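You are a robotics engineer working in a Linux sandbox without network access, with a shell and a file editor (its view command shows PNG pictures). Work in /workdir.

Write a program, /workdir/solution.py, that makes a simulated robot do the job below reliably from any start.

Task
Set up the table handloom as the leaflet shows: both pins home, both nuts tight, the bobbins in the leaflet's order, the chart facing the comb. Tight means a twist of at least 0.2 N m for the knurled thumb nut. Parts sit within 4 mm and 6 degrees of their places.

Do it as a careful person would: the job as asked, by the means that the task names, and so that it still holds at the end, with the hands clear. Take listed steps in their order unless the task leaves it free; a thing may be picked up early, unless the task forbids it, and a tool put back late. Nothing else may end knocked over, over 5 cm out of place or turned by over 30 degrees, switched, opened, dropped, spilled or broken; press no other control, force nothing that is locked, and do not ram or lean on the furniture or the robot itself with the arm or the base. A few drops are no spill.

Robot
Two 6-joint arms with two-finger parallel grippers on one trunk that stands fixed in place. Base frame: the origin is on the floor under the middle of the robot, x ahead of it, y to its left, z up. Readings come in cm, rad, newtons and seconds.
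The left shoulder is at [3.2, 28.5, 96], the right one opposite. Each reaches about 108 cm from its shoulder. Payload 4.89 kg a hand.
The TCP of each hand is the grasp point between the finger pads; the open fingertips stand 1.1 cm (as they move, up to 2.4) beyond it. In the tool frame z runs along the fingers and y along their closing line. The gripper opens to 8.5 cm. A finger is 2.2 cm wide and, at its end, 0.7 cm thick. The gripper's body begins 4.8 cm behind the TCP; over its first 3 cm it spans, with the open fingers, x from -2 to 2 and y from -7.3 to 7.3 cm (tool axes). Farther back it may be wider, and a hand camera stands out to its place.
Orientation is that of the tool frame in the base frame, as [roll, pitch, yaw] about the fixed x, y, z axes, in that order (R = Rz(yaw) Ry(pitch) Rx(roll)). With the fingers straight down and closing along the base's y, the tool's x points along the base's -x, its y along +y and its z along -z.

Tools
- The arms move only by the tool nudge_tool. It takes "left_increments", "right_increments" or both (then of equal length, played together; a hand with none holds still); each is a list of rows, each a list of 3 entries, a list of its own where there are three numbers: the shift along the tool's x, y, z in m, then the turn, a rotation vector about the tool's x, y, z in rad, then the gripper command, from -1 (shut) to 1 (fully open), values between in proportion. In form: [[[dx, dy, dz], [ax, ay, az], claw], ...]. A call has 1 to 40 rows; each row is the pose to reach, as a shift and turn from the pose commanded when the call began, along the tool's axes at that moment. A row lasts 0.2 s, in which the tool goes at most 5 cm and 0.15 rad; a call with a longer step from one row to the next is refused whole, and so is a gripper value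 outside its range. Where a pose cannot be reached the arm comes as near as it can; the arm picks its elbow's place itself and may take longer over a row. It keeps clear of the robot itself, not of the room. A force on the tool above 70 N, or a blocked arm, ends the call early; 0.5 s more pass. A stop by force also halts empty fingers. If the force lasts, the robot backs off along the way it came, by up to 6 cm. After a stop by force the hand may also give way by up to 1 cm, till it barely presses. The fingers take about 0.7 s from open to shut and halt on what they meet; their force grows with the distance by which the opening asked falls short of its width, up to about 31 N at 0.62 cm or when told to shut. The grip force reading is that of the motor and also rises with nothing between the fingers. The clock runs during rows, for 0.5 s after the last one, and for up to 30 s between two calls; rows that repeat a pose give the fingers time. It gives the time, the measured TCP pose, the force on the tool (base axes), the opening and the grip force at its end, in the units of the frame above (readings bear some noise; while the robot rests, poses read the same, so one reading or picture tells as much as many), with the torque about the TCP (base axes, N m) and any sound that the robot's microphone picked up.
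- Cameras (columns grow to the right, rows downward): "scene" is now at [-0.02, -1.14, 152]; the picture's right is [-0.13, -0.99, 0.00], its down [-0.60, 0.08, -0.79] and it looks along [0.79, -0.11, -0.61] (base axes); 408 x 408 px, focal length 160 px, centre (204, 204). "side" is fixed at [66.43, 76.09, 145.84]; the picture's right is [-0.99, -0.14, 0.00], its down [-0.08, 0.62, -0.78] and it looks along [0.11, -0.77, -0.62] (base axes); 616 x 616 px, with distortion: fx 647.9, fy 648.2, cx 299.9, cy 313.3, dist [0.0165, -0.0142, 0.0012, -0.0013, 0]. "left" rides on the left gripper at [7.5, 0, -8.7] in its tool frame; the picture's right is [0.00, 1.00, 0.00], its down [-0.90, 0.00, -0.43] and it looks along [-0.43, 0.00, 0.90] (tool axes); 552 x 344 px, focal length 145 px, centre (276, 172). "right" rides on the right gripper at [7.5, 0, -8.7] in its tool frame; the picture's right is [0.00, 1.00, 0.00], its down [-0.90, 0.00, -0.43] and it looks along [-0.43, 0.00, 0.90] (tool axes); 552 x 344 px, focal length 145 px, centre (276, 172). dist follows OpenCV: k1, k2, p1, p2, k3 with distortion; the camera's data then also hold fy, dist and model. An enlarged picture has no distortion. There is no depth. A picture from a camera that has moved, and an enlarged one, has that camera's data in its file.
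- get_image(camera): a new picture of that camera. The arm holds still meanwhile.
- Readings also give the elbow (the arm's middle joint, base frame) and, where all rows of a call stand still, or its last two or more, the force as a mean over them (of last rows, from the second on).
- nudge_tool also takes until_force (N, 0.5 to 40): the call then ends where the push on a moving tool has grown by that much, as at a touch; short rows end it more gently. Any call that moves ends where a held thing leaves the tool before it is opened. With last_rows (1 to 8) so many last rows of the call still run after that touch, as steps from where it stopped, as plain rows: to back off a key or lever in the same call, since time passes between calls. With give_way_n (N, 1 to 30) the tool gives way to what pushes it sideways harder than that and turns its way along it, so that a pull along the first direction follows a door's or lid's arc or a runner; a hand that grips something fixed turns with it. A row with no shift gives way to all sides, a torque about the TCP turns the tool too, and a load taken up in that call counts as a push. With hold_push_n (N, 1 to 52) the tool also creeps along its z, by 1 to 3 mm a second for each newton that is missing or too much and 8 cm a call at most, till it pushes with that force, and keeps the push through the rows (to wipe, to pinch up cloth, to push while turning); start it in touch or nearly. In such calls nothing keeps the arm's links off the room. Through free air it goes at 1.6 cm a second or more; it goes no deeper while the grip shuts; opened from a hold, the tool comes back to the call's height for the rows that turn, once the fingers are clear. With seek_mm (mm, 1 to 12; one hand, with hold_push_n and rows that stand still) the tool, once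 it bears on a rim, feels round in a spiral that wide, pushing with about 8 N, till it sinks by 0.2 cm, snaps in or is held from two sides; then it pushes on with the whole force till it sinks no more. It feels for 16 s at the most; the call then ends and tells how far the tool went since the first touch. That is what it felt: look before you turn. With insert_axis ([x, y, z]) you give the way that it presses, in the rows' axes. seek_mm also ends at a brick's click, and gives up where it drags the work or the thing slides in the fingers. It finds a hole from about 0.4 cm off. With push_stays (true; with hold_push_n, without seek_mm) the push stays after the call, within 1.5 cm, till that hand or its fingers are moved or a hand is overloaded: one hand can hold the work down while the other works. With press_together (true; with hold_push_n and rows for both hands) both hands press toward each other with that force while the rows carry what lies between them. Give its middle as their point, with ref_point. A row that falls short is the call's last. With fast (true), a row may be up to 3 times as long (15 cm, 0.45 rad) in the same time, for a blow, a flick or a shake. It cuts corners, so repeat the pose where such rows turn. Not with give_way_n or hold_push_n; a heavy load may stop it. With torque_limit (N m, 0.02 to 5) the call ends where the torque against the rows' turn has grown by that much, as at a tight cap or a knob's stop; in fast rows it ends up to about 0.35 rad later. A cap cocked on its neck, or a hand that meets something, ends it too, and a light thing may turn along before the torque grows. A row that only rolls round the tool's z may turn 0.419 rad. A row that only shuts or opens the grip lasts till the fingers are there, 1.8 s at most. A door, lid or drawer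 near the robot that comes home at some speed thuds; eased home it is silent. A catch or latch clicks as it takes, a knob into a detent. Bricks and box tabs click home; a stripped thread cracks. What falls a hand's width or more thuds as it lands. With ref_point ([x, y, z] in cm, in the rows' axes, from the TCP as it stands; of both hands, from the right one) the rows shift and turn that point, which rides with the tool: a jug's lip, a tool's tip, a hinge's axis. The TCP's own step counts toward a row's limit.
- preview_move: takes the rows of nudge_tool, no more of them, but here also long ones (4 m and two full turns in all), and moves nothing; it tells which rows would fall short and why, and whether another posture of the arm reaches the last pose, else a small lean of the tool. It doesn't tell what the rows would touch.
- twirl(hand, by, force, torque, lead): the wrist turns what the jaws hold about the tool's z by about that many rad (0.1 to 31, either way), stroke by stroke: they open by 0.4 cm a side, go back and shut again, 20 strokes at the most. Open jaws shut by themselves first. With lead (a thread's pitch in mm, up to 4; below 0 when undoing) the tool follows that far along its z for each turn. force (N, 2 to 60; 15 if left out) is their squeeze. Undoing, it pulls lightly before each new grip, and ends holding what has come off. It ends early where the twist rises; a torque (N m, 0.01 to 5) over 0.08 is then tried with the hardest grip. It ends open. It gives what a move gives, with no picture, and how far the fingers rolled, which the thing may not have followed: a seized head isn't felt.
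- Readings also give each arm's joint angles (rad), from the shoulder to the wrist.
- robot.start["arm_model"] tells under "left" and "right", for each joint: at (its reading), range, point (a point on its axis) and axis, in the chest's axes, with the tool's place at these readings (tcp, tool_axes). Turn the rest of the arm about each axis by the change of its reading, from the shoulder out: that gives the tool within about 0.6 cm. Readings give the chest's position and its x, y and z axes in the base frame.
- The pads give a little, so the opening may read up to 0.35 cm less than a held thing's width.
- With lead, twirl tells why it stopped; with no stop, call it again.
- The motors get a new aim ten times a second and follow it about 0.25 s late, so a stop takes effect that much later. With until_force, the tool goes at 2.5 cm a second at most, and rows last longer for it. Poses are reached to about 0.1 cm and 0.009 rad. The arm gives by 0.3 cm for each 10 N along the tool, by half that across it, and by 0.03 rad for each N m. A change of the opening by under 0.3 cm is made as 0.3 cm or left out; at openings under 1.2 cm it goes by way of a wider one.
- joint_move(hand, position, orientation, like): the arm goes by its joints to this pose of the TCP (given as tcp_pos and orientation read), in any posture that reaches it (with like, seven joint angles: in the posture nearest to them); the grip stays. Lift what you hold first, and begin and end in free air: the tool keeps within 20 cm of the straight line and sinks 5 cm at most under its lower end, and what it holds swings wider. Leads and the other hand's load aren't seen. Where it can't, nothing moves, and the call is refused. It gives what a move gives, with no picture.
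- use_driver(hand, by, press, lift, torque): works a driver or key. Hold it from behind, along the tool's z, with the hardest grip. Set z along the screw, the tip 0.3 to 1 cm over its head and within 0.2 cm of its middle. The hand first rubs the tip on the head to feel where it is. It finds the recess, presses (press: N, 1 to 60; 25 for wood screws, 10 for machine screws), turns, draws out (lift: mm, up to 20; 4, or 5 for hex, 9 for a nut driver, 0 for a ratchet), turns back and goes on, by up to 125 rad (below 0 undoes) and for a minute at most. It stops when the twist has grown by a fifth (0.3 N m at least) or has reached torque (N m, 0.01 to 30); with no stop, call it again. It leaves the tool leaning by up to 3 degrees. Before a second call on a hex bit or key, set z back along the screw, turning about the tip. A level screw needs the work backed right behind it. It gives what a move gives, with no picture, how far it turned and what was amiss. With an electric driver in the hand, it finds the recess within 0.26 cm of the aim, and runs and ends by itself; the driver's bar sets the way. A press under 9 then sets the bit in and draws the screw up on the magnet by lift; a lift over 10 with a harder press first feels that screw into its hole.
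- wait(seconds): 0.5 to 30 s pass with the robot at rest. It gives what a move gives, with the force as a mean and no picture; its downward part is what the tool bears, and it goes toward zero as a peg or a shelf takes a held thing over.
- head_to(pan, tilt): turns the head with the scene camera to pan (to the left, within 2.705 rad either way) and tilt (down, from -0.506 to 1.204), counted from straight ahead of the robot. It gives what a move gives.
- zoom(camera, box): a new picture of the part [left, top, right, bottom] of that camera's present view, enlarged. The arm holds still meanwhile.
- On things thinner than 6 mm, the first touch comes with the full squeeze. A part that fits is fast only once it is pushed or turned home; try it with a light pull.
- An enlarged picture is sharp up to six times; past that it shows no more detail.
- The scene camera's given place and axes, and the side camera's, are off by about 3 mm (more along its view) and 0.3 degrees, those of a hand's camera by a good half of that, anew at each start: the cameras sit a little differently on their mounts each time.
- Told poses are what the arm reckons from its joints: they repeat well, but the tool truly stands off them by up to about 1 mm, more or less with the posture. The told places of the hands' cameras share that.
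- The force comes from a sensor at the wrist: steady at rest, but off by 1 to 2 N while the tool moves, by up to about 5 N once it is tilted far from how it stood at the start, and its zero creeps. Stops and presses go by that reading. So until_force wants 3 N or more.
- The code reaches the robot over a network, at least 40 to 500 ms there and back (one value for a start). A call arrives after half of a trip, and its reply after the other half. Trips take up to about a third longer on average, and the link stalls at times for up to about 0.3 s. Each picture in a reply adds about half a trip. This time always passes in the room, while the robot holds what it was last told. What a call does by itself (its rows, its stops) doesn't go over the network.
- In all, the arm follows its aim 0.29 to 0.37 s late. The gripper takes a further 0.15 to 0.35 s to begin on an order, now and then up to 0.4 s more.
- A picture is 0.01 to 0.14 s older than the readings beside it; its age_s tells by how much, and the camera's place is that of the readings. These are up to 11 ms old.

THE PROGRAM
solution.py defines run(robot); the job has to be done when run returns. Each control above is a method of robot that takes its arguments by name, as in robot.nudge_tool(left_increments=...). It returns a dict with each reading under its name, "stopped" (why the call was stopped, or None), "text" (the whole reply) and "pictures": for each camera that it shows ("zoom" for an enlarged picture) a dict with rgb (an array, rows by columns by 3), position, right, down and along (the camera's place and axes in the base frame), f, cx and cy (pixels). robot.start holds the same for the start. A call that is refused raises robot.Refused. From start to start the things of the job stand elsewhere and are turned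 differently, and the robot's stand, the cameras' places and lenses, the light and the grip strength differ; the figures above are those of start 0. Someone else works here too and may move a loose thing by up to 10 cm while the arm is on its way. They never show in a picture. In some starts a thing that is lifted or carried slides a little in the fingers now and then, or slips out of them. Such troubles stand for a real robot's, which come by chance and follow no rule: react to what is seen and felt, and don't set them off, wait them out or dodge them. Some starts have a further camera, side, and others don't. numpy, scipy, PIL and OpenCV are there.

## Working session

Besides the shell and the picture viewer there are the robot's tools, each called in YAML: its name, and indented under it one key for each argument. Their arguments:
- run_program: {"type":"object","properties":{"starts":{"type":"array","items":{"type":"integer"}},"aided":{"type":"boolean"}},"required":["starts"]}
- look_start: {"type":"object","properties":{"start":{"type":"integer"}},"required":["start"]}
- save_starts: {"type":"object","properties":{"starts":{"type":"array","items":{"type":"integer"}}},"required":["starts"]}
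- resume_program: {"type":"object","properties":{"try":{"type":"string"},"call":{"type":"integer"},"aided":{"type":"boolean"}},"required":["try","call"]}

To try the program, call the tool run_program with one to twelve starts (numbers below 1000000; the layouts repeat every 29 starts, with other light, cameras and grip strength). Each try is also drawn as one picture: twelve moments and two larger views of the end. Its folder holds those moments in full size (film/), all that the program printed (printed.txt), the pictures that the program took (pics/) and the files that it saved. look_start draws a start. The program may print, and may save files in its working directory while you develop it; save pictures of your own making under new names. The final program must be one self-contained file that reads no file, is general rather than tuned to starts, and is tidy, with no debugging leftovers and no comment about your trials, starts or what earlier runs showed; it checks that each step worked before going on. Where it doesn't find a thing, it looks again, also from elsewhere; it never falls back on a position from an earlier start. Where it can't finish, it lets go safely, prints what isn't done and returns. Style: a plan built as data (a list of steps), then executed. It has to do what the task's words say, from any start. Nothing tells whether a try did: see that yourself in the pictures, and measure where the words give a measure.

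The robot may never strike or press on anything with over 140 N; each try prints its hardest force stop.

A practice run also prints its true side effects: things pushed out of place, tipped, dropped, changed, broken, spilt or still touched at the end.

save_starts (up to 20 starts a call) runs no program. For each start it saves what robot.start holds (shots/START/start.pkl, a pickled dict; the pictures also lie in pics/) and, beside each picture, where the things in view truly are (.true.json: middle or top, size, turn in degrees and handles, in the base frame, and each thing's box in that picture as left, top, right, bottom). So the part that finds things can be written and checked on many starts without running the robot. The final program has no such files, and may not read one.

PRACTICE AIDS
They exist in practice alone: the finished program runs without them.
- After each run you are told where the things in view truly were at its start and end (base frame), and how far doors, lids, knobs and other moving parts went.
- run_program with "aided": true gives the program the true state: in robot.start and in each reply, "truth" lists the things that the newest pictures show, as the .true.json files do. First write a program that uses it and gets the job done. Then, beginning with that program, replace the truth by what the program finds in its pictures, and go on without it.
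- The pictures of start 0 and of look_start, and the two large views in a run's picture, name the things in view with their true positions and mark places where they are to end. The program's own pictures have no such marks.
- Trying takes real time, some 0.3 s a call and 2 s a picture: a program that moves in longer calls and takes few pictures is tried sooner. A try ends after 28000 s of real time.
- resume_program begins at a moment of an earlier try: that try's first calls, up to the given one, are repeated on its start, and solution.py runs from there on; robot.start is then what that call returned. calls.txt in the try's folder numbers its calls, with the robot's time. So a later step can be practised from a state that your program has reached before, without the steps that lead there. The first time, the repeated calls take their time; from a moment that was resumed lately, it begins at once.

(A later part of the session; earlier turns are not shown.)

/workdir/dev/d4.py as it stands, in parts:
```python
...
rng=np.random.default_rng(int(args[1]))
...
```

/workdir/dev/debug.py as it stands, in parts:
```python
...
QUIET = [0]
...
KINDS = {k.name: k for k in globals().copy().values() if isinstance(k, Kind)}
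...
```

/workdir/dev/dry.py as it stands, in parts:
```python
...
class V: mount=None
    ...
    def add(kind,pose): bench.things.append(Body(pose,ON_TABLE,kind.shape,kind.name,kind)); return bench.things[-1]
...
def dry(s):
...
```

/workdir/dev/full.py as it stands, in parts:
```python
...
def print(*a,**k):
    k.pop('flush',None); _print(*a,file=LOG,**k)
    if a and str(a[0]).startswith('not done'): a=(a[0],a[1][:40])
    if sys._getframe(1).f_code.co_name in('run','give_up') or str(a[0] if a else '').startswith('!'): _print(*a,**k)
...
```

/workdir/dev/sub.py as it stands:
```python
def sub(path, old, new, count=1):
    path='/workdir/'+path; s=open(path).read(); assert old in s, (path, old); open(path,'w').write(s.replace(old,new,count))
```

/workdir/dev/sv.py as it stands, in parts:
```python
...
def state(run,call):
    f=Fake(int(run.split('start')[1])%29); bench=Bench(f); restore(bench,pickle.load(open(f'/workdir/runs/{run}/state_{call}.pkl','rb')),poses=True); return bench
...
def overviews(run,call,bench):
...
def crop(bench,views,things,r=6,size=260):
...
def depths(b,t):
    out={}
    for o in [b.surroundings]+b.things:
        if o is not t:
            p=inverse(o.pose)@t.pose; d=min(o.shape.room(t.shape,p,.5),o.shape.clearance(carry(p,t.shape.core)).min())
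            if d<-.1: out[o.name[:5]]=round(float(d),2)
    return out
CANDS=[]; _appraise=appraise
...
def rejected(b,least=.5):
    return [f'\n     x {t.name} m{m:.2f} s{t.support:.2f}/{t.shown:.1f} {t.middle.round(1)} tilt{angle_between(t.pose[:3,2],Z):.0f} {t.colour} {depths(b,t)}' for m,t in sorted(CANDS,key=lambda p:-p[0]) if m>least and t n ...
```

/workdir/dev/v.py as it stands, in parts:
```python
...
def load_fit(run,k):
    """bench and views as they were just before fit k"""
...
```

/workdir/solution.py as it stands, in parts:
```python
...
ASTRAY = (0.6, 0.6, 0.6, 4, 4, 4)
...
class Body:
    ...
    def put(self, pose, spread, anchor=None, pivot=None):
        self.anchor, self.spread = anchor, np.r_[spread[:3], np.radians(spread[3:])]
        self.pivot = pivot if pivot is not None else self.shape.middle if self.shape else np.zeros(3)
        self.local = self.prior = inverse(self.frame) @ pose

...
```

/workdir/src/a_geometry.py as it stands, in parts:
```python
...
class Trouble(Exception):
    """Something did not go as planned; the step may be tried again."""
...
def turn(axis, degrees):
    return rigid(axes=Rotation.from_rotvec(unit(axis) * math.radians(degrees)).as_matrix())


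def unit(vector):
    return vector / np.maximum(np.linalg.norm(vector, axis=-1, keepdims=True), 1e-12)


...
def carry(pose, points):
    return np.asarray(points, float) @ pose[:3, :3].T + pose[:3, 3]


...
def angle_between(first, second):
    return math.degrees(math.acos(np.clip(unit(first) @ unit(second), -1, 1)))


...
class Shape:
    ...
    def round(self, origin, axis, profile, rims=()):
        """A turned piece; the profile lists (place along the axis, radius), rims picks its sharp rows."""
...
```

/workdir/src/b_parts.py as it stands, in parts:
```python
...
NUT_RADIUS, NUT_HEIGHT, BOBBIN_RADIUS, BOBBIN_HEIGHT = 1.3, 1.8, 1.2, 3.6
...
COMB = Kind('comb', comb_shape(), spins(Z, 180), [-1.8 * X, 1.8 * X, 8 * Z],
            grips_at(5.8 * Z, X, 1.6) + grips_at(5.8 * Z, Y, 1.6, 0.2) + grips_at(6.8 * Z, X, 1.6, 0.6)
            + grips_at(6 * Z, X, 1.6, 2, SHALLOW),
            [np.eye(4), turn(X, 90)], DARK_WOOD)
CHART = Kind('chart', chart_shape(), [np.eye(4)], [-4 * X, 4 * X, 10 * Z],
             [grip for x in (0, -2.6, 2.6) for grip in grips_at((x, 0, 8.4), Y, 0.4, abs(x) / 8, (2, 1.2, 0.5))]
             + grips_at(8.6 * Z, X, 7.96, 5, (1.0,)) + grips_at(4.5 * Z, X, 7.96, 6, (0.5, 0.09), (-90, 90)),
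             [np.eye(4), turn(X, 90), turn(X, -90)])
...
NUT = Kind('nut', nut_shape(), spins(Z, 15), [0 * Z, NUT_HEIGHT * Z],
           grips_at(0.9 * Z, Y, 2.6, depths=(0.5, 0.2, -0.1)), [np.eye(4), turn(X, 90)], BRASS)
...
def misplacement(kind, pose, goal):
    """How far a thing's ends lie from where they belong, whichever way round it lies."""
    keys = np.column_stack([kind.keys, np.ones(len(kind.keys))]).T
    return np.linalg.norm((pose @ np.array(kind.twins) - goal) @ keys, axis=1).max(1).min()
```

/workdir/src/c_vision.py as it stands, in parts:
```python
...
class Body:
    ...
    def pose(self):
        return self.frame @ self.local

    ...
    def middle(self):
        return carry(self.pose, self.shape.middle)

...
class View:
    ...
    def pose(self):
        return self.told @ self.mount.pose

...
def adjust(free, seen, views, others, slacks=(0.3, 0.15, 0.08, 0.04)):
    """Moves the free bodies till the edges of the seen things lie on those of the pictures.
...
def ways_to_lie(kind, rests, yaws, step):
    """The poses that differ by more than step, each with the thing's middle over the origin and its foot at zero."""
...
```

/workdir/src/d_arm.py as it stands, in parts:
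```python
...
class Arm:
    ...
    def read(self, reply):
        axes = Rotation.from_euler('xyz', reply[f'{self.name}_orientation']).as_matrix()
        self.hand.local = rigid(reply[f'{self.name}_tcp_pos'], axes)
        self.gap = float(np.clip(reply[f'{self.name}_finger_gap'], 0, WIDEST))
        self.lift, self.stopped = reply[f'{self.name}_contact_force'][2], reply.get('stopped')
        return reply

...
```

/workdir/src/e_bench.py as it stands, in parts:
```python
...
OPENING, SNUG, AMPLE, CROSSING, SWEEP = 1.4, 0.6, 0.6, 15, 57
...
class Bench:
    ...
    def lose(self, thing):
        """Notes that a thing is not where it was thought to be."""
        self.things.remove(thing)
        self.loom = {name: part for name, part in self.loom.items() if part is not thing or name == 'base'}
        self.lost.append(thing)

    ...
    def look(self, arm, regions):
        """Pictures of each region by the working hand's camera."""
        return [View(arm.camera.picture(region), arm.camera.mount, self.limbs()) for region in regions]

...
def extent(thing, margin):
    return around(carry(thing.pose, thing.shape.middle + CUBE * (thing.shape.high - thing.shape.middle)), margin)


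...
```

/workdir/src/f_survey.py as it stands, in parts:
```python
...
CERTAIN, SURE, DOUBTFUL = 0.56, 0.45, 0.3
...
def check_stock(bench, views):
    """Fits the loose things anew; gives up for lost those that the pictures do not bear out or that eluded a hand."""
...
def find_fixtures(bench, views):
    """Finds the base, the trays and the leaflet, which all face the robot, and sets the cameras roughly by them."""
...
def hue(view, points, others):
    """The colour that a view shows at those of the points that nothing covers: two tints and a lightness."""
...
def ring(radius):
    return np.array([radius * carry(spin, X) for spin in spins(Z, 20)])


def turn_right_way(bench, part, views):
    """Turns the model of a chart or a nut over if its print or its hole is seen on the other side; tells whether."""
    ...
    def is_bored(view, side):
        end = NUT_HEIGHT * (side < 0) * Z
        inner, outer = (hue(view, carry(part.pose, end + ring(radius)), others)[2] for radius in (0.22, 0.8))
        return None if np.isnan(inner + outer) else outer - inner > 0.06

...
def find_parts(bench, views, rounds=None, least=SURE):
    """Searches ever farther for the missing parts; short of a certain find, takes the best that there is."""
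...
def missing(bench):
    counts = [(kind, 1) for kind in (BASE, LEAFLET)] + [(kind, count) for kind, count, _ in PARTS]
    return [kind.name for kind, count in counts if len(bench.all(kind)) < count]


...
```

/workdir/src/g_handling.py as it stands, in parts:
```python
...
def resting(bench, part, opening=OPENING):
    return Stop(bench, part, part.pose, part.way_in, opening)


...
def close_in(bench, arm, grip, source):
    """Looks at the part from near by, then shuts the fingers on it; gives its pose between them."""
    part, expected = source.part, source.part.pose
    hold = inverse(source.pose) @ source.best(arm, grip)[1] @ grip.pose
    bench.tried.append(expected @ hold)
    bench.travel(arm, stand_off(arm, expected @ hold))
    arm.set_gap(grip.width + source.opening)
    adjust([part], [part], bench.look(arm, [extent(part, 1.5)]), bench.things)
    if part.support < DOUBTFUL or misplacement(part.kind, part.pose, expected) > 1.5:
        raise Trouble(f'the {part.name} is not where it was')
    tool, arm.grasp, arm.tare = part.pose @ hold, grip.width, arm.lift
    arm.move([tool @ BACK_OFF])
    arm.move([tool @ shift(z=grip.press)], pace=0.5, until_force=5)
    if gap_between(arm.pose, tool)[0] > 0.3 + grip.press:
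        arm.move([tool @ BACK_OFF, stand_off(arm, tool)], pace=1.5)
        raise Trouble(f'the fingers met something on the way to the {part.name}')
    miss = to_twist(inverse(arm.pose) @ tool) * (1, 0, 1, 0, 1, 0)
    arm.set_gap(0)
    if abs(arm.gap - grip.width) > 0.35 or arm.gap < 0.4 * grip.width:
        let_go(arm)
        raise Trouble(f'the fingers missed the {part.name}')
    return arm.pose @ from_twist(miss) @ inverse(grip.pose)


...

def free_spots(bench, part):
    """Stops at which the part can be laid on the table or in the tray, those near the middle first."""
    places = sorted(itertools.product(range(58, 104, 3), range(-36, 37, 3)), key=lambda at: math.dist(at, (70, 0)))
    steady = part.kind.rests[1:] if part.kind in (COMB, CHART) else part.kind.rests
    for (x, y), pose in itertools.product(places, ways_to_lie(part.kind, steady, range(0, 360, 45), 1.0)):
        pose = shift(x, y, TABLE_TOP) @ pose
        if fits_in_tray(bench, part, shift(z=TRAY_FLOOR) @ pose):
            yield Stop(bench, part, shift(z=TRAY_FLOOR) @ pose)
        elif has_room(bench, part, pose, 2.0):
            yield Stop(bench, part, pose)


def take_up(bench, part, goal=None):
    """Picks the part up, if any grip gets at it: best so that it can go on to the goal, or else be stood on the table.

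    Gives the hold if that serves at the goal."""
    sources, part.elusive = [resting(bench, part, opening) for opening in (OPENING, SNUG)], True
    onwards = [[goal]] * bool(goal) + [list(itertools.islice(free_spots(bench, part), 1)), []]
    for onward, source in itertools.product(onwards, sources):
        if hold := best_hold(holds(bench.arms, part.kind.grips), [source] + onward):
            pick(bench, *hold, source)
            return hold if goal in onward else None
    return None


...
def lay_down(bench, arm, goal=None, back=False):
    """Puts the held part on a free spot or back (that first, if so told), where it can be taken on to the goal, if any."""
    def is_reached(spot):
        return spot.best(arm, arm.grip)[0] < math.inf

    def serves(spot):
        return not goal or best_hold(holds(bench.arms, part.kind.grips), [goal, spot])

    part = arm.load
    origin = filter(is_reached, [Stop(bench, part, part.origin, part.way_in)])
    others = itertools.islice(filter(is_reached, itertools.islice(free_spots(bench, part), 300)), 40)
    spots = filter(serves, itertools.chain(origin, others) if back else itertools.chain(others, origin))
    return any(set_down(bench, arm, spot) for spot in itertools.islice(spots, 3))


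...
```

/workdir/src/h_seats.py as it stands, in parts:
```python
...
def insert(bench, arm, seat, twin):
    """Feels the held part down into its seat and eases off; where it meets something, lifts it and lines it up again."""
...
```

```bash
cd /workdir && cat dev/s8.py && cat dev/base.py && cat dev/fake.py | head -60 && for r in 028_start323 028_start324 028_start340 028_start342 022_start313 022_start305 021_start209 021_start208 021_start211 021_start205 019_start3 017_start16; do echo $r $(ls runs/$r | grep stock_ | tr '\n' ' '); done
```

```text
exec(open('/workdir/dev/sv.py').read())
from multiprocessing import Pool
def job(r):
    b=state(r,6); ov=overviews(r,6,b); CANDS.clear()
    views=ov[0]; t0=time.process_time(); find_fixtures(b,views); align_cameras(b,views); find_parts(b,views)
    out=f'{r[-3:]} {time.process_time()-t0:.0f}s {missing(b) or ""} '+' '.join(f'{t.name[:2]}{t.support*100:.0f}' for t in b.things if t.kind in(RAIL,BEAM,ROD,PIN))
    out+=' '+' '.join(f'{t.name[:2]}{k}{d}' for t in b.things[4:] for k,d in depths(b,t).items() if d<-.2 and not (k=='rack' and t.shape.reach>10))
    return out+''.join(rejected(b,.55))
with Pool(2) as p:
    for o in p.imap(job,[r for r in RUNS if r[:3] in('021','022','028') and (len(sys.argv)<2 or r[-3:] in sys.argv)]): print(o,flush=True)
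import sys,glob,os
sys.path.insert(0,'/workdir/dev')
for _f in sorted(glob.glob('/workdir/src/*.py'))+['/workdir/dev/debug.py']: exec(compile(open(_f).read(),_f,'exec'),globals())
from geo import hcat,vcat,save,ortho
def small(a,s): return cv2.resize(a,None,fx=s,fy=s,interpolation=cv2.INTER_AREA)
class Replay:
    def __init__(s,f): s.start,s.log=pickle.load(open(f,'rb')); s.i=0
    def __getattr__(s,name):
        def call(**k):
            n,_,r=s.log[s.i]; s.i+=1; assert n==name,(n,name,s.i)
            return dict(r,pictures={c:dict(p,rgb=cv2.imdecode(p['rgb'],-1)) for c,p in r['pictures'].items()})
        return call
def logged_views(run):
    """bench restored from state.pkl, and the views of the log (tiles joined)"""
    rp=Replay(f'/workdir/runs/{run}/log.pkl'); bench=Bench(rp); restore(bench,pickle.load(open(f'/workdir/runs/{run}/state.pkl','rb')))
    cams={c.name:c for c in [a.camera for a in bench.arms]+[bench.head]}; groups=[]
    for n,k,r in rp.log:
        if n=='nudge_tool':
            for a in bench.arms: a.read(r)
            groups.append(None)
        if n=='zoom':
            p=dict(r['pictures']['zoom']); p['rgb']=cv2.imdecode(p['rgb'],-1)
            if groups[-1] and groups[-1][0]==k['camera'] and abs(groups[-1][1][0]['f']-p['f'])<1: groups[-1][1].append(p)
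            else: groups.append((k['camera'],[p],bench.limbs()))
    views=[]
    for cam,tiles,limbs in filter(None,groups):
        cols=sum(abs(t['cy']-tiles[0]['cy'])<5 for t in tiles)
        rgb=joined([joined([t['rgb'] for t in tiles[i:i+cols]],1) for i in range(0,len(tiles),cols)],0)
        views.append(View(dict(tiles[0],rgb=rgb),cams[cam].mount,limbs)); views[-1].name=cam
    return bench,views,rp.start.get('truth')
def errors(bench,truth):
    out=[]
    for t in truth:
        c=np.array(t['centre']); b=min((b for b in bench.things if b.kind not in(HOLDER,RACK)),key=lambda b:np.linalg.norm(b.middle-c)); out.append((b.name,b.middle-c))
    return out
import re,json
def layouts():
    out={}
    for blk in open('/workdir/dev/summ.txt').read().split('== ')[1:]:
        L=blk.strip().split('\n'); s=int(L[0].split()[0]); items=[]
        for l in L[1:]:
            m=re.match(r'\s*(.*?) (\[.*?\]) (\[.*?\]) (\S+) (\S+) ',l+' ')
            items.append((m[1],np.array(json.loads(m[2])),float(m[4]),float(m[5])))
        if s<29: out[s]=items
    return out
def frames(items):
    g=lambda n:[i for i in items if n in i[0]]
    b=g('base')[0]; B=shift(*b[1][:2],74)@turn(Z,b[2])
    c,e=g('cream')[0][1],g('green')[0][1]; L=shift(*((c+e)/2)[:2],74)@turn(Z,heading(e-c))
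    return B,L
# kinematic dry run without pictures
import numpy as np,pickle
from scipy.spatial.transform import Rotation
class Fake:
    class Refused(Exception): pass
    def __init__(s,start): s.start=pickle.load(open(f'/workdir/shots/{start}/start.pkl','rb')); s.r=dict(s.start); s.r['stopped']=None; s.r['text']=''; s.tw=0; s.width=lambda h:0
    def twirl(s,hand,by,**k):
        s.tw+=by; t=s.tw>39; s.r['time_s']+=9
        if s.tw>42: s.tw=0
        s.r[hand+'_finger_gap']=4.0; s.r[hand+'g']=0
        return dict(s.r,stopped='the twist' if t else None,**{'fingers rolled':0.01 if t else by})
    def nudge_tool(s,**k):
        for h in('left','right'):
            rows=k.get(h+'_increments')
            if not rows: continue
            assert len(rows)<=40
            p=np.zeros(3);q=Rotation.identity()
            for d,a,g in rows:
                assert np.linalg.norm(np.array(d)-p)<=.05 and (Rotation.from_rotvec(a)*q.inv()).magnitude()<=.15 and -1<=g<=1
                p=np.array(d);q=Rotation.from_rotvec(a)
            R=Rotation.from_euler('xyz',s.r[h+'_orientation'])
            s.r[h+'_tcp_pos']=np.array(s.r[h+'_tcp_pos'])+100*R.apply(p); s.r[h+'_orientation']=(R*q).as_euler('xyz')
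            key=h+'g'
            if g>-1: s.r[h+'_finger_gap']=(g+1)*4.25
            elif s.r.get(key,1)>-1: s.r[h+'_finger_gap']=s.width(h)
            s.r[key]=g; s.r['time_s']=round(s.r['time_s']+.2*len(rows)+.7,1)
        return dict(s.r)
028_start323 stock_380.jpg stock_396.jpg stock_410.jpg stock_424.jpg stock_438.jpg stock_452.jpg stock_6.jpg
028_start324 stock_132.jpg stock_311.jpg stock_440.jpg stock_493.jpg stock_528.jpg stock_563.jpg stock_598.jpg stock_6.jpg stock_633.jpg
028_start340 stock_219.jpg stock_253.jpg stock_291.jpg stock_340.jpg stock_39.jpg stock_429.jpg stock_464.jpg stock_489.jpg stock_517.jpg stock_533.jpg stock_547.jpg stock_6.jpg
028_start342 stock_171.jpg stock_199.jpg stock_224.jpg stock_266.jpg stock_282.jpg stock_297.jpg stock_6.jpg
022_start313 stock_238.jpg stock_6.jpg
022_start305 stock_227.jpg stock_6.jpg
021_start209 stock_137.jpg stock_392.jpg stock_6.jpg stock_612.jpg stock_87.jpg
021_start208 stock_218.jpg stock_6.jpg
021_start211 stock_122.jpg stock_138.jpg stock_152.jpg stock_166.jpg stock_180.jpg stock_194.jpg stock_6.jpg
021_start205 stock_113.jpg stock_157.jpg stock_201.jpg stock_245.jpg stock_289.jpg stock_6.jpg stock_69.jpg
019_start3 stock_136.jpg stock_6.jpg
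017_start16 stock_0.jpg stock_154.jpg stock_178.jpg stock_220.jpg stock_283.jpg stock_384.jpg stock_457.jpg stock_511.jpg stock_557.jpg stock_611.jpg stock_664.jpg stock_684.jpg stock_704.jpg stock_724.jpg stock_744.jpg stock_764.jpg
```

```bash
cd /workdir && cat > dev/s9.py <<'EOF'
exec(open('/workdir/dev/sv.py').read())
from multiprocessing import Pool
def job(a):
    r,c=a.split('/'); c=int(c)
    try:
        b=state(r,c); b.achieved.add('aligned'); CANDS.clear()
        for t in b.things:
            if t.colour is not None and len(np.ravel(t.colour))!=3: t.colour=None
        for arm in b.arms:
            if arm.has_dropped:
                arm.load.put(arm.load.pose, ASTRAY); b.lose(arm.load); arm.load=None
        ov=overviews(r,c,b); out=f'== {a} {len(ov)} overviews'
        for views in ov:
            t0=time.process_time(); check_stock(b,views); find_fixtures(b,views); before=list(b.things); m=missing(b); find_parts(b,views)
            new=[t for t in b.things if t not in before]
            out+=f'\n  {time.process_time()-t0:.0f}s sought {m} left {missing(b)} '+' '.join(f'\n   + {t.name} s{t.support:.2f}/{t.shown:.1f} {t.middle.round(1)} tilt{angle_between(t.pose[:3,2],Z):.0f} {t.colour} {depths(b,t)}' for t in new)
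            if new: cv2.imwrite(f'/workdir/v/s9_{r[-3:]}_{c}.jpg',np.vstack(crop(b,views,new,size=200))[...,::-1])
            if not missing(b): break
        return out+''.join(rejected(b,.45)[:4])
    except Exception: return a+traceback.format_exc()
with Pool(2) as p:
    for o in p.imap(job,sys.argv[1:]): print(o,flush=True)
EOF
export OMP_NUM_THREADS=1; time python3 dev/s9.py 028_start323/380 028_start324/311 028_start324/440 028_start340/464 028_start342/171 022_start313/238 022_start305/227 021_start209/392 021_start208/218 021_start211/122 021_start205/69 019_start3/136 2>&1 | cut -c1-220
```

```text
== 028_start323/380 1 overviews
  2s sought ['nut'] left [] 
   + nut s0.61/7.0 [75.1 -4.  75.2] tilt90 [0.13 0.34 0.93] {'table': -0.11}
== 028_start324/311 1 overviews
  2s sought ['nut'] left [] 
   + nut s0.69/5.0 [83.3 12.2 75.9] tilt90 [0.14 0.38 0.85] {}
== 028_start324/440 1 overviews
  2s sought ['nut'] left [] 
   + nut s0.70/4.9 [83.3 12.2 75.9] tilt90 [0.14 0.37 0.85] {}
== 028_start340/464 1 overviews
  11s sought ['nut', 'rod'] left ['rod'] 
   + nut s0.82/7.9 [88.2  7.6 75.5] tilt1 [0.14 0.37 0.83] {}
     x rod m0.61 s0.61/5.6 [ 79.4 -62.8  74.9] tilt1 [0.16 0.13 0.93] {'beam': -0.98}
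     x rod m0.60 s0.60/5.5 [ 79.4 -62.7  75.1] tilt1 [0.16 0.13 0.93] {'beam': -1.04}
== 028_start342/171 1 overviews
  23s sought ['comb'] left ['comb'] 
     x comb m0.49 s0.49/5.6 [ 89.2 -12.9  76.4] tilt87 [0.23 0.18 0.77] {'base': -0.6}
     x comb m0.46 s0.47/5.7 [83.7 24.3 75.4] tilt90 [0.11 0.13 0.88] {'tray': -0.58, 'chart': -0.2}
== 022_start313/238 1 overviews
  1s sought ['beam'] left [] 
   + beam s0.78/5.5 [ 79.2 -45.   76.7] tilt3 [0.08 0.13 1.01] {'rack': -0.53}
== 022_start305/227 1 overviews
  1s sought ['beam'] left [] 
   + beam s0.78/5.9 [ 74.6 -34.1  76.8] tilt3 [0.07 0.11 1.01] {'rack': -0.45}
== 021_start209/392 1 overviews
  2s sought ['nut'] left [] 
   + nut s0.79/8.2 [82.5 25.6 75.5] tilt0 [0.12 0.39 0.89] {}
== 021_start208/218 1 overviews
  7s sought ['head rail'] left [] 
   + head rail s0.71/7.8 [ 72.  -29.9  77.4] tilt1 [0.18 0.16 0.89] {}
     x head rail m0.52 s0.52/7.7 [ 69.1 -29.5  77.3] tilt1 [0.19 0.16 0.88] {'head ': -0.6}
     x head rail m0.49 s0.49/7.9 [ 75.  -30.3  77.4] tilt1 [0.19 0.16 0.89] {'head ': -0.6}
     x head rail m0.48 s0.48/7.7 [ 66.1 -29.   77.2] tilt2 [0.18 0.15 0.88] {'head ': -0.6}
== 021_start211/122 1 overviews
  1s sought ['chart'] left [] 
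   + chart s0.61/5.8 [85.2  8.3 80.9] tilt4 [ 0.26 -0.03  0.89] {'base': -0.22}
== 021_start205/69 3 overviews
  1s sought [] left [] 
== 019_start3/136 1 overviews
  2s sought ['beam'] left [] 
   + beam s0.77/6.1 [ 75.5 -33.1  76.7] tilt0 [0.09 0.14 1.02] {'rack': -0.46}
real	0m32.295s
user	0m59.512s
sys	0m1.669s
```

```bash
cd /workdir && cat dev/v.py; cat dev/d4.py; cat dev/dry.py; dev/L 028_start324 "== put the left nut" 70 170
```

```text
exec(open('/workdir/dev/base.py').read())
from fake import Fake
from PIL import Image
def pics_of(run):
    out=[]
    for j in sorted(glob.glob(f'/workdir/runs/{run}/pics/*.json')):
        if j.endswith('true.json'): continue
        d=json.load(open(j)); d['file']=j[:-4]+'png'; out.append(d)
    return out
_P={}
def load_fit(run,k):
    """bench and views as they were just before fit k"""
    s=pickle.load(open(f'/workdir/runs/{run}/fit{k:03d}.pkl','rb')); st=int(run.split('start')[1])
    f=Fake(st%29); bench=Bench(f); restore(bench,s,poses=True)
    if run not in _P: _P[run]=pics_of(run)
    views=[]
    for key,mount,free in s['views']:
        d=next(d for d in _P[run] if np.allclose(d['position'],key[0],atol=.011) and abs(d['f']-key[1])<.11 and abs(d['cx']-key[2])<.11 and abs(d['cy']-key[3])<.11 and (st:=1) and int(os.path.basename(d['file'])[:3])>=s.get('pic',0))
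        cands=[e for e in _P[run] if all(np.allclose(e[q],d[q],atol=.011) for q in('position','f','cx','cy'))]
        t=os.path.getmtime(f'/workdir/runs/{run}/fit{k:03d}.pkl'); d=cands[0] if len(cands)==1 else min(cands,key=lambda e:abs(os.path.getmtime(e['file'])-t))
        views.append(View(dict(d,rgb=np.float32(Image.open(d['file']).convert('RGB'))),Body(mount,HAND_CAMERA),bench.limbs())); views[-1].free=free
    return bench,views,[bench.things[i] for i in s['free']],[bench.things[i] for i in s['seen']]
def rect(view,pose,xr,zr,s=36,y=0):
    xs=np.arange(xr[0],xr[1],1/s); zs=np.arange(zr[1],zr[0],-1/s); G=np.stack(np.broadcast_arrays(xs[None],y,zs[:,None]),-1)
    im=view.sample(view.project(carry(pose,G.reshape(-1,3))).reshape(len(zs),len(xs),2))**2-6; im=(255*(np.clip(im,0,255)/255)**.7).astype(np.uint8)
    for x in range(math.ceil(xr[0]),math.ceil(xr[1])): cv2.line(im,(round((x-xr[0])*s),0),(round((x-xr[0])*s),8),(0,255,255))
    for z in range(math.ceil(zr[0]),math.ceil(zr[1])): cv2.line(im,(0,round((zr[1]-z)*s)),(8,round((zr[1]-z)*s)),(0,255,255))
    return im
# toppled parts at random places: d4.py kindname n
import sys; args=sys.argv[1:]; sys.argv=sys.argv[:1]
exec(open('/workdir/dev/d3.py').read())
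_ho=hand_over
rng=np.random.default_rng(int(args[1]))
for name in args[0].split(','):
  for trial in range(int(args[2])):
    s=int(rng.choice([0,3,5,6,7,8,10,11,12,14])); f=Fake(s); bench=Bench(f); seed(bench,s); f.width=lambda h:bench.arms[h=='right'].grasp
    for a in bench.arms: a.hand.local=shift(78,27*a.side,110)@tool_axes(0,10); f.r[a.name+'_tcp_pos']=a.pose[:3,3]; f.r[a.name+'_orientation']=Rotation.from_matrix(a.pose[:3,:3]).as_euler('xyz')
    bench.achieved.add('surveyed'); kind=KINDS[name]; seats=FRAME+NUTS+BOBBINS; first=[x for x in seats if x.kind is kind][int(rng.integers(2))*-1]
    for seat in seats[:seats.index(first)]:
        p=(bench.spare(seat.kind) if seat.peg is None else bobbin_for(bench,seat.peg))[0]; p.put(seat_pose(bench,seat),ON_LOOM,bench.base); bench.loom[seat.name]=p
    part=(bench.spare(kind) if first.peg is None else bobbin_for(bench,first.peg))[0]; at=part.middle.copy(); tray=bench.all(HOLDER)[0]
    while True:
        rest=kind.rests[-1 if rng.random()<.5 or len(kind.rests)<2 else 1]; p=ways_to_lie(kind,[rest],[rng.uniform(0,360)],1)[0]; xy=at[:2]+rng.uniform(-10,10,2)
        p=shift(*xy,74)@p
        if bench.room([(kind.shape,p)],[(tray.shape,tray.pose)],0.0)<-0.01: p=shift(z=.62)@p
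        if bench.room([(kind.shape,p)],[(t.shape,t.pose) for t in bench.things if t is not part],0.0)>=-0.01: break
    part.put(p,ASTRAY); print('==',name,s,show(p),flush=True); t=time.process_time()
    for o in bench.spare(kind):
        if o is not part and first.peg is None: o.kind=o.kind._replace(name='x')
    try: install(first,bench); print('\n   ok',round(time.process_time()-t),flush=True)
    except Trouble as e: print('\n   TROUBLE',e,round(time.process_time()-t),flush=True)
exec(open('/workdir/dev/base.py').read())
from fake import Fake
import warnings; warnings.simplefilter('ignore')
os.chdir('/tmp'); LAY=layouts()
class V: mount=None
Bench.look=Bench.watch=lambda *a,**k:[V]
def adjust(free,seen,*a,**k):
    for t in seen: t.support=0.8; t.shown=1
def is_seated(bench,seat,part,views,*a):
    part.support=.8; part.put(seat_pose(bench,seat)@shift(z=THREAD_HEIGHT*(seat.kind is NUT and f'{seat.name} tight' not in bench.achieved)),ON_LOOM,bench.base,np.zeros(3)); bench.loom[seat.name]=part; return True
Camera.picture=lambda *a:None
View=lambda *a:V
Arm.move=_move
def seed(bench,s):
    items=LAY[s]; B,L=frames(items); R=B@shift(31.9,0,0)@turn(Z,2)
    def add(kind,pose): bench.things.append(Body(pose,ON_TABLE,kind.shape,kind.name,kind)); return bench.things[-1]
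    bench.loom['base']=add(BASE,B); add(HOLDER,L); add(RACK,R); add(LEAFLET,B@shift(-12,19,0)@turn(Z,-8))
    for x in(4.5,-8.5): add(UPRIGHT,L@shift(x,16.23,.6))
    for x in(8.5,-5): add(PIN,L@shift(x,-6.3,1.4)@turn(Z,90))
    add(COMB,L@shift(7.5,7.73,.6)); add(CHART,L@shift(-6.03,7.73,.6))
    for x in(-2.03,10.5): add(NUT,L@shift(x,13.74,.6))
    bench.wanted=np.random.rand(6,3)
    for x,c in zip((-11,-6.6,-2.2,2.2,6.6,11),(1,3,5,0,2,4)): add(BOBBIN,L@shift(x,0,.6)).colour=bench.wanted[c]
    for kind,name,xs in((RAIL,'rail',[-10]),(BEAM,'beam',[-5,0]),(ROD,'rod',[4.5,8.5])):
        got=[i for i in items if name in i[0]]
        for i in got: add(kind,shift(*i[1])@turn(Z,i[2])@turn(X,i[3] if kind is RAIL else 0)@shift(*-kind.shape.middle))
        for x in xs[::-1]+[13,17,21]:
            p=R@shift(x,0,1.6-kind.shape.low[2])@turn(Z,90)
            if len(bench.all(kind))<len(xs) and bench.room([(kind.shape,p)],[(t.shape,t.pose) for t in bench.things[4:]],1)>=1: add(kind,p)
    bench.achieved|={'calibrated'}
for name in('lay_down','hand_over','draw_base_near'):
    def wrap(f,name=name):
        def g(*a,**k):
            b=a[0].base.pose.copy(); r=f(*a,**k); print(' ',name,a[1].name if len(a)>1 else show(inverse(b)@a[0].base.pose),bool(r),end=';'); return r
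        return g
    globals()[name]=wrap(globals()[name])
PLAN[2]=PLAN[2]._replace(act=draw_base_near)
def dry(s):
    f=Fake(s); bench=Bench(f); seed(bench,s); f.width=lambda h:bench.arms[h=='right'].grasp
    for a in bench.arms: a.hand.local=shift(78,27*a.side,110)@tool_axes(0,10); f.r[a.name+'_tcp_pos']=a.pose[:3,3]; f.r[a.name+'_orientation']=Rotation.from_matrix(a.pose[:3,:3]).as_euler('xyz')
    bench.achieved.add('surveyed'); t0=time.process_time(); print('==',s,end=' ')
    for step in PLAN:
        if not step.is_done(bench):
            t=time.process_time()
            try: step.act(bench)
            except Trouble as e: print('TROUBLE',step.name,e); break
            if time.process_time()-t>8: print(' slow',step.name,round(time.process_time()-t),end=';')
    print(' robot',f.r['time_s'],'cpu',round(time.process_time()-t0),flush=True)
    return bench
if __name__=='__main__':
    for s in sys.argv[1:]: dry(int(s))
== put the left nut in place call 302 t475.4 cpu70
 > close_in t483.1 left
  fit51 nut 0.66/2.8 d[ 0.08 -0.08  0.11][0. 0. 0.]
  t493.7 left -> [86.19 11.87 77.72][180.   0. 105.] err[-0.01  0.02  0.  ] F[-0.8, -0.8, 0.8] gap3.99 
  weight nut 0.9
 > line_up t497.9 left left nut
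put the left nut in place: the nut slipped out of the fingers
== find the parts and read the leaflet call 311 t499.8 cpu72
! lost nut 0.66/2.8 at [86.19 11.85 90.49]
== put the left nut in place call 329 t506.8 cpu74
 > close_in t516.5 left
  fit52 nut 0.67/2.8 d[-0.02 -0.07  0.13][ 0.  0. -0.]
  t526.0 left -> [86.51 24.27 77.71][180.   0. 180.] err[-0.06 -0.02 -0.02] F[-0.3, 0.6, -0.2] gap3.99 
  weight nut 2.0
 > line_up t530.2 left left nut
  fit53 base 0.59/6.2 d[ 0.08 -0.12 -0.01][ 0.1 -0.1  0. ]; nut 0.66/7.1 d[ 0.05 -0.08 -0.  ][-0.6 -0.   0. ]; upright 0.70/6.3 d[ 0.09 -0.12  0.01][ 0.  -0.1  0.1]
 > find_in_hand t535.8 left
  find_in_hand nut None support 0.66 moved [-0. -0. -0.] 0.0deg [0.66 0.66 0.47]
  t539.6 left -> [ 80.74   2.14 100.03][-179.9   -0.5   86.8] err[0.01 0.07 0.66] F[-0.6, 0.0, 0.9] gap2.69 stopped in row 9 (left hand): the force on the tool changed by
  t546.3 twirl 0.99 [ 80.82   2.2  100.68][-179.5   -0.5   29.3] gap4.13 
  fit54 base 0.63/6.7 d[-0.03 -0.06  0.  ][-0.   0.1 -0. ]; nut 0.67/7.9 d[-0.04 -0.13 -0.05][0. 0. 0.]; upright 0.71/6.4 d[-0.04 -0.07 -0.  ][-0.  -0.  -0.6]
  is_seated nut True support 0.67 moved [-0. -0.  0.] 0.3deg [0.67 0.67 0.35 0.29 0.35]
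== tighten the left nut call 347 t547.7 cpu77
  fit55 base 0.62/6.4 d[ 0.05  0.06 -0.04][ 0. -0. -0.]; nut 0.66/7.7 d[ 0.04  0.05 -0.02][ 0.1 -0.1 -0. ]; upright 0.73/6.2 d[ 0.05  0.07 -0.03][ 0.  -0.   0.2]
  t558.2 left -> [ 80.79   2.02 100.35][-179.9    0.1   86.7] err[ 0.01 -0.02  0.03] F[-0.1, 1.4, 0.2] gap3.81 
  t841.9 twirl 0.68 [80.8   1.99 99.82][179.9   0.  132.5] gap3.99 the twist at the wrist rose to the torque asked for
  t855.8 twirl 0.02 [80.82  1.99 99.87][179.9  -0.1 141.8] gap4.03 the twist at the wrist rose to the torque asked for
== put the right nut in place call 398 t859.0 cpu78
 > make_room t859.0 nut
 > close_in t859.0 left
  fit56 bobbin 0.77/2.5 d[-0.03 -0.07 -0.01][-0.  0. -0.]
  t881.7 left -> [72.47 20.16 78.19][ 180.    15.  -120.2] err[0.03 0.02 0.03] F[0.2, -0.1, 0.0] gap3.74 
 > find_in_hand t885.9 left
  find_in_hand bobbin None support 0.70 moved [-0.01  0.05 -0.05] 0.5deg [0.7  0.71 0.4  0.31 0.24]
  pic57
  weight bobbin 0.9
 > lay_down t885.9 left
 > set_down t885.9 left
  t894.1 left -> [69.63 -0.03 77.55][-179.9   14.3 -180. ] err[0.06 0.06 0.06] F[0.0, 0.3, 0.8] gap2.24 
 > make_room t898.3 nut
 > close_in t898.3 left
  fit58 bobbin 0.71/2.6 d[-0.01 -0.06 -0.02][-0.  0. -0.]
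  t917.3 left -> [72.54 16.09 77.75][ 180.     0.  -135.3] err[ 0.02 -0.03  0.02] F[-0.6, 0.2, 0.9] gap3.92 
 > find_in_hand t921.5 left
  find_in_hand bobbin None support 0.68 moved [-0.    0.03  0.03] 0.3deg [0.68 0.69 0.67 0.31 0.25]
  pic59
  weight bobbin 1.2
 > lay_down t921.5 left
 > set_down t921.5 left
  t928.7 left -> [63.98 -0.02 77.02][-180.    -0.3  180. ] err[ 0.01 -0.02  0.14] F[-1.5, -0.1, 2.9] gap2.42 
 > make_room t932.9 nut
 > close_in t932.9 left
  fit60 bobbin 0.75/2.5 d[-0.01 -0.04  0.01][-0.  0. -0.]
  t949.8 left -> [72.64 24.73 77.7 ][ 180.    15.  -134.9] err[0.01 0.02 0.01] F[-0.5, -0.8, -0.3] gap3.88 
 > find_in_hand t954.0 left
  find_in_hand bobbin None support 0.67 moved [-0.04  0.04  0.02] 0.5deg [0.67 0.65 0.47 0.28 0.25 0.32]
  pic61
  weight bobbin 0.1
 > lay_down t954.0 left
 > set_down t954.0 left
  t962.1 left -> [69.78 -6.05 76.98][-180.    14.5 -180. ] err[-0.   -0.02  0.13] F[-1.1, 0.2, 2.7] gap2.42 
 > make_room t966.3 nut
put the right nut in place: no grip gets at the nut
== find the parts and read the leaflet call 440 t966.3 cpu114
! lost nut 0.04/7.4 at [72.62 20.42 74.65]
== put the right nut in place call 459 t982.3 cpu117
 > close_in t997.6 left
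  fit62 nut 0.61/2.6 d[ 0.05 -0.05 -0.07][-0.  -0.   0.5]
  t1006.5 left -> [83.35 12.13 77.68][-180.    -0.1 -155.8] err[ 0.03 -0.04 -0.  ] F[-0.5, -0.2, 0.5] gap3.88 
  weight nut 1.1
```

```bash
cd /workdir && cat > dev/n1.py <<'EOF'
exec(open('/workdir/dev/v.py').read())
import warnings; warnings.simplefilter('ignore'); QUIET[0]=1
tiles=[]
for run in sorted(os.listdir('/workdir/runs')):
    if run[:3]!='028': continue
    L=open(f'/workdir/runs/{run}/log.txt').read().split('\n'); out=[]
    for i,l in enumerate(L):
        if l.startswith(' > line_up') and 'nut' in l and L[i+1].startswith('  fit'):
            k=int(L[i+1].split()[0][3:])
            try: b,views,free,seen=load_fit(run,k)
            except Exception as e: out.append('err'); continue
            adjust(free,seen,views,b.things); nut=next(t for t in free if t.kind is NUT); others=[t for t in b.things if t is not nut]
            res=[]
            for v in views:
                side=unit(v.pose[:3,3]-nut.middle)@nut.pose[:3,2]
                a=[hue(v,carry(nut.pose,NUT_HEIGHT*Z+ring(r)),others)[2] for r in(.22,.8)]
                res.append(f'{side:.2f}:{a[1]-a[0]:.3f}')
            out.append(' '.join(res)+f' {turn_right_way(b,nut,views)}')
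    print(run[-3:],' | '.join(out),flush=True)
EOF
time python3 dev/n1.py
```

```text
317 0.83:-0.102 0.19:-0.023 0.55:nan False | 0.83:-0.169 0.20:-0.120 0.56:nan False
318 0.83:-0.171 0.17:0.042 0.55:nan False | 0.83:-0.113 0.19:-0.050 0.57:nan False
319 0.82:-0.137 0.17:0.070 0.53:nan False | 0.83:-0.144 0.18:-0.091 0.52:nan False
320 0.83:-0.165 0.17:-0.037 0.53:nan False | 0.83:-0.083 0.19:-0.094 0.53:nan False
321 0.83:-0.089 0.19:-0.031 0.53:nan False | 0.83:-0.113 0.19:-0.074 0.53:nan False
322 0.83:-0.141 0.19:0.063 0.54:nan False | 0.82:-0.119 0.20:-0.119 0.56:nan False
323 0.82:-0.154 0.16:0.016 0.51:nan False
324 0.82:-0.215 0.18:0.030 0.53:nan False | 0.83:0.399 0.18:0.147 0.53:nan True | 0.83:0.397 0.19:0.119 0.53:nan True | 0.83:0.385 0.18:0.124 0.53:nan True | 0.83:0.412 0.18:0.148 0.53:nan True | 0.83:0.410 0.19:0.161 0.53:nan True | 0.83:0.397 0.19:0.152 0.54:nan True | 0.84:0.392 0.18:0.140 0.54:nan True | 0.84:0.400 0.19:0.141 0.54:nan True | 0.84:0.401 0.19:0.148 0.54:nan True | 0.84:0.398 0.19:0.157 0.54:nan True | 0.84:0.390 0.18:0.147 0.53:nan True | 0.84:0.377 0.18:0.146 0.53:nan True | 0.84:0.391 0.19:0.157 0.54:nan True | 0.84:0.392 0.19:0.151 0.53:nan True | 0.84:0.396 0.20:0.158 0.54:nan True
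325 0.83:-0.209 0.17:0.017 0.56:nan False | 0.83:-0.127 0.19:-0.101 0.57:nan False
326 0.83:-0.040 0.19:-0.031 0.56:nan False | 0.82:-0.070 0.25:-0.279 0.56:nan False
340 
342 
real	0m21.520s
user	0m20.676s
sys	0m0.262s
```

```bash
cd /workdir && cp -r src bak/src_1030 && cat > /tmp/e.py <<'EOF'
import sys; sys.path.insert(0,'/workdir/dev')
from sub import sub
sub('src/f_survey.py',"return None if np.isnan(inner + outer) else outer - inner > 0.06","return None if np.isnan(inner + outer) else outer - inner > 0.1")
sub('src/g_handling.py',"""    adjust([part], [part], bench.look(arm, [extent(part, 1.5)]), bench.things)
    if part.support < DOUBTFUL or misplacement(part.kind, part.pose, expected) > 1.5:
        raise Trouble(f'the {part.name} is not where it was')
""","""    views = bench.look(arm, [extent(part, 1.5)])
    adjust([part], [part], views, bench.things)
    if part.support < DOUBTFUL or misplacement(part.kind, part.pose, expected) > 1.5:
        raise Trouble(f'the {part.name} is not where it was')
    if part.kind is NUT and turn_right_way(bench, part, views):
        part.elusive = False
        raise Trouble('the nut lies the other way up')
""")
sub('src/g_handling.py','''def free_spots(bench, part):
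    """Stops at which the part can be laid on the table or in the tray, those near the middle first."""
    places = sorted(itertools.product(range(58, 104, 3), range(-36, 37, 3)), key=lambda at: math.dist(at, (70, 0)))
    steady = part.kind.rests[1:] if part.kind in (COMB, CHART) else part.kind.rests
    for (x, y), pose in itertools.product(places, ways_to_lie(part.kind, steady, range(0, 360, 45), 1.0)):
''','''def steady_rests(kind):
    return kind.rests[1:] if kind in (COMB, CHART) else kind.rests


def free_spots(bench, part, rests):
    """Stops at which the part can be laid on the table or in the tray, those near the middle first."""
    places = sorted(itertools.product(range(58, 104, 3), range(-36, 37, 3)), key=lambda at: math.dist(at, (70, 0)))
    for (x, y), pose in itertools.product(places, ways_to_lie(part.kind, rests, range(0, 360, 45), 1.0)):
''')
sub('src/g_handling.py','''    """Picks the part up, if any grip gets at it: best so that it can go on to the goal, or else be stood on the table.

    Gives the hold if that serves at the goal."""
    sources, part.elusive = [resting(bench, part, opening) for opening in (OPENING, SNUG)], True
    onwards = [[goal]] * bool(goal) + [list(itertools.islice(free_spots(bench, part), 1)), []]
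    for onward, source in itertools.product(onwards, sources):
''','''    """Picks the part up, if any grip gets at it: best so that it can go on to the goal, or else be laid a better way up.

    Gives the hold if that serves at the goal."""
    sources, part.elusive = [resting(bench, part, opening) for opening in (OPENING, SNUG)], True
    spots = [list(itertools.islice(free_spots(bench, part, [rest]), 1)) for rest in steady_rests(part.kind)[:2]]
    for onward, source in itertools.product([[goal]] * bool(goal) + spots + [[]], sources):
''')
sub('src/g_handling.py',"""    others = itertools.islice(filter(is_reached, itertools.islice(free_spots(bench, part), 300)), 40)
""","""    others = itertools.islice(free_spots(bench, part, steady_rests(part.kind)), 300)
    others = itertools.islice(filter(is_reached, others), 40)
""")
EOF
python3 /tmp/e.py; cat dev/d3.py; grep -n "turn_print_out\|free_spots" dev/*.py
```

```text
# dry run from a saved state: d3.py run call
__name__='x'
exec(open('/workdir/dev/d2.py').read())
_pick=pick
def pick(bench,arm,grip,source):
    print(f'  pick {source.part.name} {arm.name} w{grip.width} cost{grip.cost:.1f} open{source.opening} {show(source.best(arm,grip)[1]@grip.pose)}',flush=True); _pick(bench,arm,grip,source)
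def load_state(run,call):
    f=Fake(int(run.split('start')[1])%29); bench=Bench(f); restore(bench,pickle.load(open(f'/workdir/runs/{run}/state_{call}.pkl','rb')),poses=True)
    f.width=lambda h:bench.arms[h=='right'].grasp
    for a in bench.arms: f.r[a.name+'_tcp_pos']=a.pose[:3,3]; f.r[a.name+'_orientation']=Rotation.from_matrix(a.pose[:3,:3]).as_euler('xyz'); f.r[a.name+'_finger_gap']=a.gap
    bench.achieved.add('surveyed'); return bench
def steps(bench,n=1):
    for step in undone(bench)[:n]:
        t=time.process_time()
        try: step.act(bench); print('\n ok',step.name,round(time.process_time()-t))
        except Trouble as e: print('\n TROUBLE',step.name,e,round(time.process_time()-t)); return False
    return True
if len(sys.argv)>2 and 'start' in sys.argv[1]: steps(load_state(sys.argv[1],int(sys.argv[2])),int(sys.argv[3]) if len(sys.argv)>3 else 1)
```

```bash
cd /workdir && python3 - <<'EOF'
import sys; sys.path.insert(0,'/workdir/dev')
from sub import sub
sub('dev/dry.py',"Camera.picture=lambda *a:None","def turn_right_way(*a): return False\nCamera.picture=lambda *a:None")
sub('dev/d4.py',"    bench.achieved.add('surveyed'); kind=KINDS[name];","    bench.achieved.add('surveyed'); kind=KINDS[name.strip('!')];")
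sub('dev/d4.py',"rest=kind.rests[-1 if rng.random()<.5 or len(kind.rests)<2 else 1];","rest=turn(X,180) if '!' in name else kind.rests[-1 if rng.random()<.5 or len(kind.rests)<2 else 1];")
EOF
export OMP_NUM_THREADS=1; (timeout 500 python3 dev/d4.py 'nut!' 1 4 > /tmp/a.txt 2>&1 &); timeout 500 python3 dev/d4.py 'nut,bobbin' 2 3 > /tmp/b.txt 2>&1; sleep 20; cut -c1-170 /tmp/a.txt /tmp/b.txt
```

```text
== nut! 7 [75.92 31.97 76.42][180.    0.  -17.8]
  pick nut left w2.6 cost0.6 open1.4 [74.72 31.71 77.65][-180.    30.  -167.8]
  lay_down left False;  hand_over left False;  lay_down left True;  pick nut right w2.6 cost0.6 open1.4 [61.   -1.74 77.04][-180.  -45.   90.]
  lay_down right True;  pick nut right w2.6 cost0.3 open1.4 [61.    0.   77.06][180.   0. 180.]

   ok 30
== nut! 5 [77.2  29.46 76.42][-180.     0.  -162.1]
  pick nut left w2.6 cost0.6 open0.6 [78.66 30.4  77.26][ 180.   -45.  -147.1]
  lay_down left False;  hand_over left False;  lay_down left True;  pick nut left w2.6 cost0.0 open1.4 [69.52  0.   77.09][-180.   15. -180.]
  lay_down left False;  hand_over left False;  lay_down left True;  pick nut left w2.6 cost0.0 open1.4 [69.52  0.   77.09][-180.   15. -180.]
  lay_down left False;  hand_over left False;  lay_down left True;  pick nut left w2.6 cost0.0 open1.4 [69.52  0.   77.09][-180.   15. -180.]
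  lay_down left False;  hand_over left False;  lay_down left True;  pick nut left w2.6 cost0.0 open1.4 [69.52  0.   77.09][-180.   15. -180.]
  lay_down left False;  hand_over left False;  lay_down left True;  pick nut left w2.6 cost0.0 open1.4 [69.52  0.   77.09][-180.   15. -180.]
  lay_down left False;  hand_over left False;  lay_down left True;
   TROUBLE no grip takes the nut to its seat 84
== nut! 12 [87.74 22.61 76.42][180.    0.  100.9]
  pick nut left w2.6 cost0.6 open1.4 [86.98 24.18 77.26][180.  -45.  -64.1]
  lay_down left False;  hand_over left True;
   ok 15
== nut! 11 [83.86 13.54 75.8 ][-180.     0.   -99.1]
  pick nut left w2.6 cost0.6 open1.4 [83.86 13.54 77.36][180.    0.  -84.1]
== nut 12 [80.71 27.89 75.92][ 90.    0.  -66.9]
  pick nut left w2.6 cost0.6 open1.4 [80.22 28.35 78.21][-164.5  -14.5 -160.8]
  lay_down left False;  hand_over left False;  lay_down left True;  pick nut left w2.6 cost0.0 open1.4 [69.52  0.   77.09][-180.   15. -180.]
  lay_down left False;  hand_over left False;  lay_down left True;  pick nut left w2.6 cost0.0 open1.4 [69.52  0.   77.09][-180.   15. -180.]
  lay_down left False;  hand_over left False;  lay_down left True;  pick nut left w2.6 cost0.0 open1.4 [69.52  0.   77.09][-180.   15. -180.]
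  lay_down left False;  hand_over left False;  lay_down left True;  pick nut left w2.6 cost0.0 open1.4 [69.52  0.   77.09][-180.   15. -180.]
  lay_down left False;  hand_over left False;  lay_down left True;  pick nut left w2.6 cost0.0 open1.4 [69.52  0.   77.09][-180.   15. -180.]
  lay_down left False;  hand_over left False;  lay_down left True;
   TROUBLE no grip takes the nut to its seat 85
== nut 12 [85.96 16.91 75.92][90.  0. 54.]
  pick nut left w2.6 cost0.6 open1.4 [85.37 16.66 77.98][162.8  28.9 135.5]
  lay_down left False;  hand_over left True;
   ok 10
== nut 14 [89.82 33.39 75.92][ 90.    0.  -11.7]
  pick nut left w2.6 cost0.3 open1.4 [89.09 32.63 78.  ][-165.    -0.  -101.7]
  lay_down left False;  hand_over left False;  lay_down left True;  pick nut right w2.6 cost0.6 open1.4 [64.   -1.74 77.04][-180.  -45.   90.]
  lay_down right True;  pick nut left w2.6 cost0.3 open1.4 [64.    0.   77.06][180.   0. 180.]

   ok 28
== bobbin 0 [67.02 34.46 75.82][90.   0.  37.6]
  pick bobbin left w2.4 cost0.9 open1.4 [69.03 31.86 77.7 ][180.  -30.  127.6]

   ok 3
== bobbin 8 [71.03 34.92 75.82][  90.    0. -128.]
  pick bobbin left w2.4 cost0.9 open1.4 [68.09 37.22 77.35][180.  45. 142.]

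   ok 3
== bobbin 11 [73.13 21.28 75.82][ 90.    0.  179.3]
  pick bobbin left w2.4 cost0.9 open1.4 [73.17 25.02 77.35][180.   45.   89.3]

   ok 3
```

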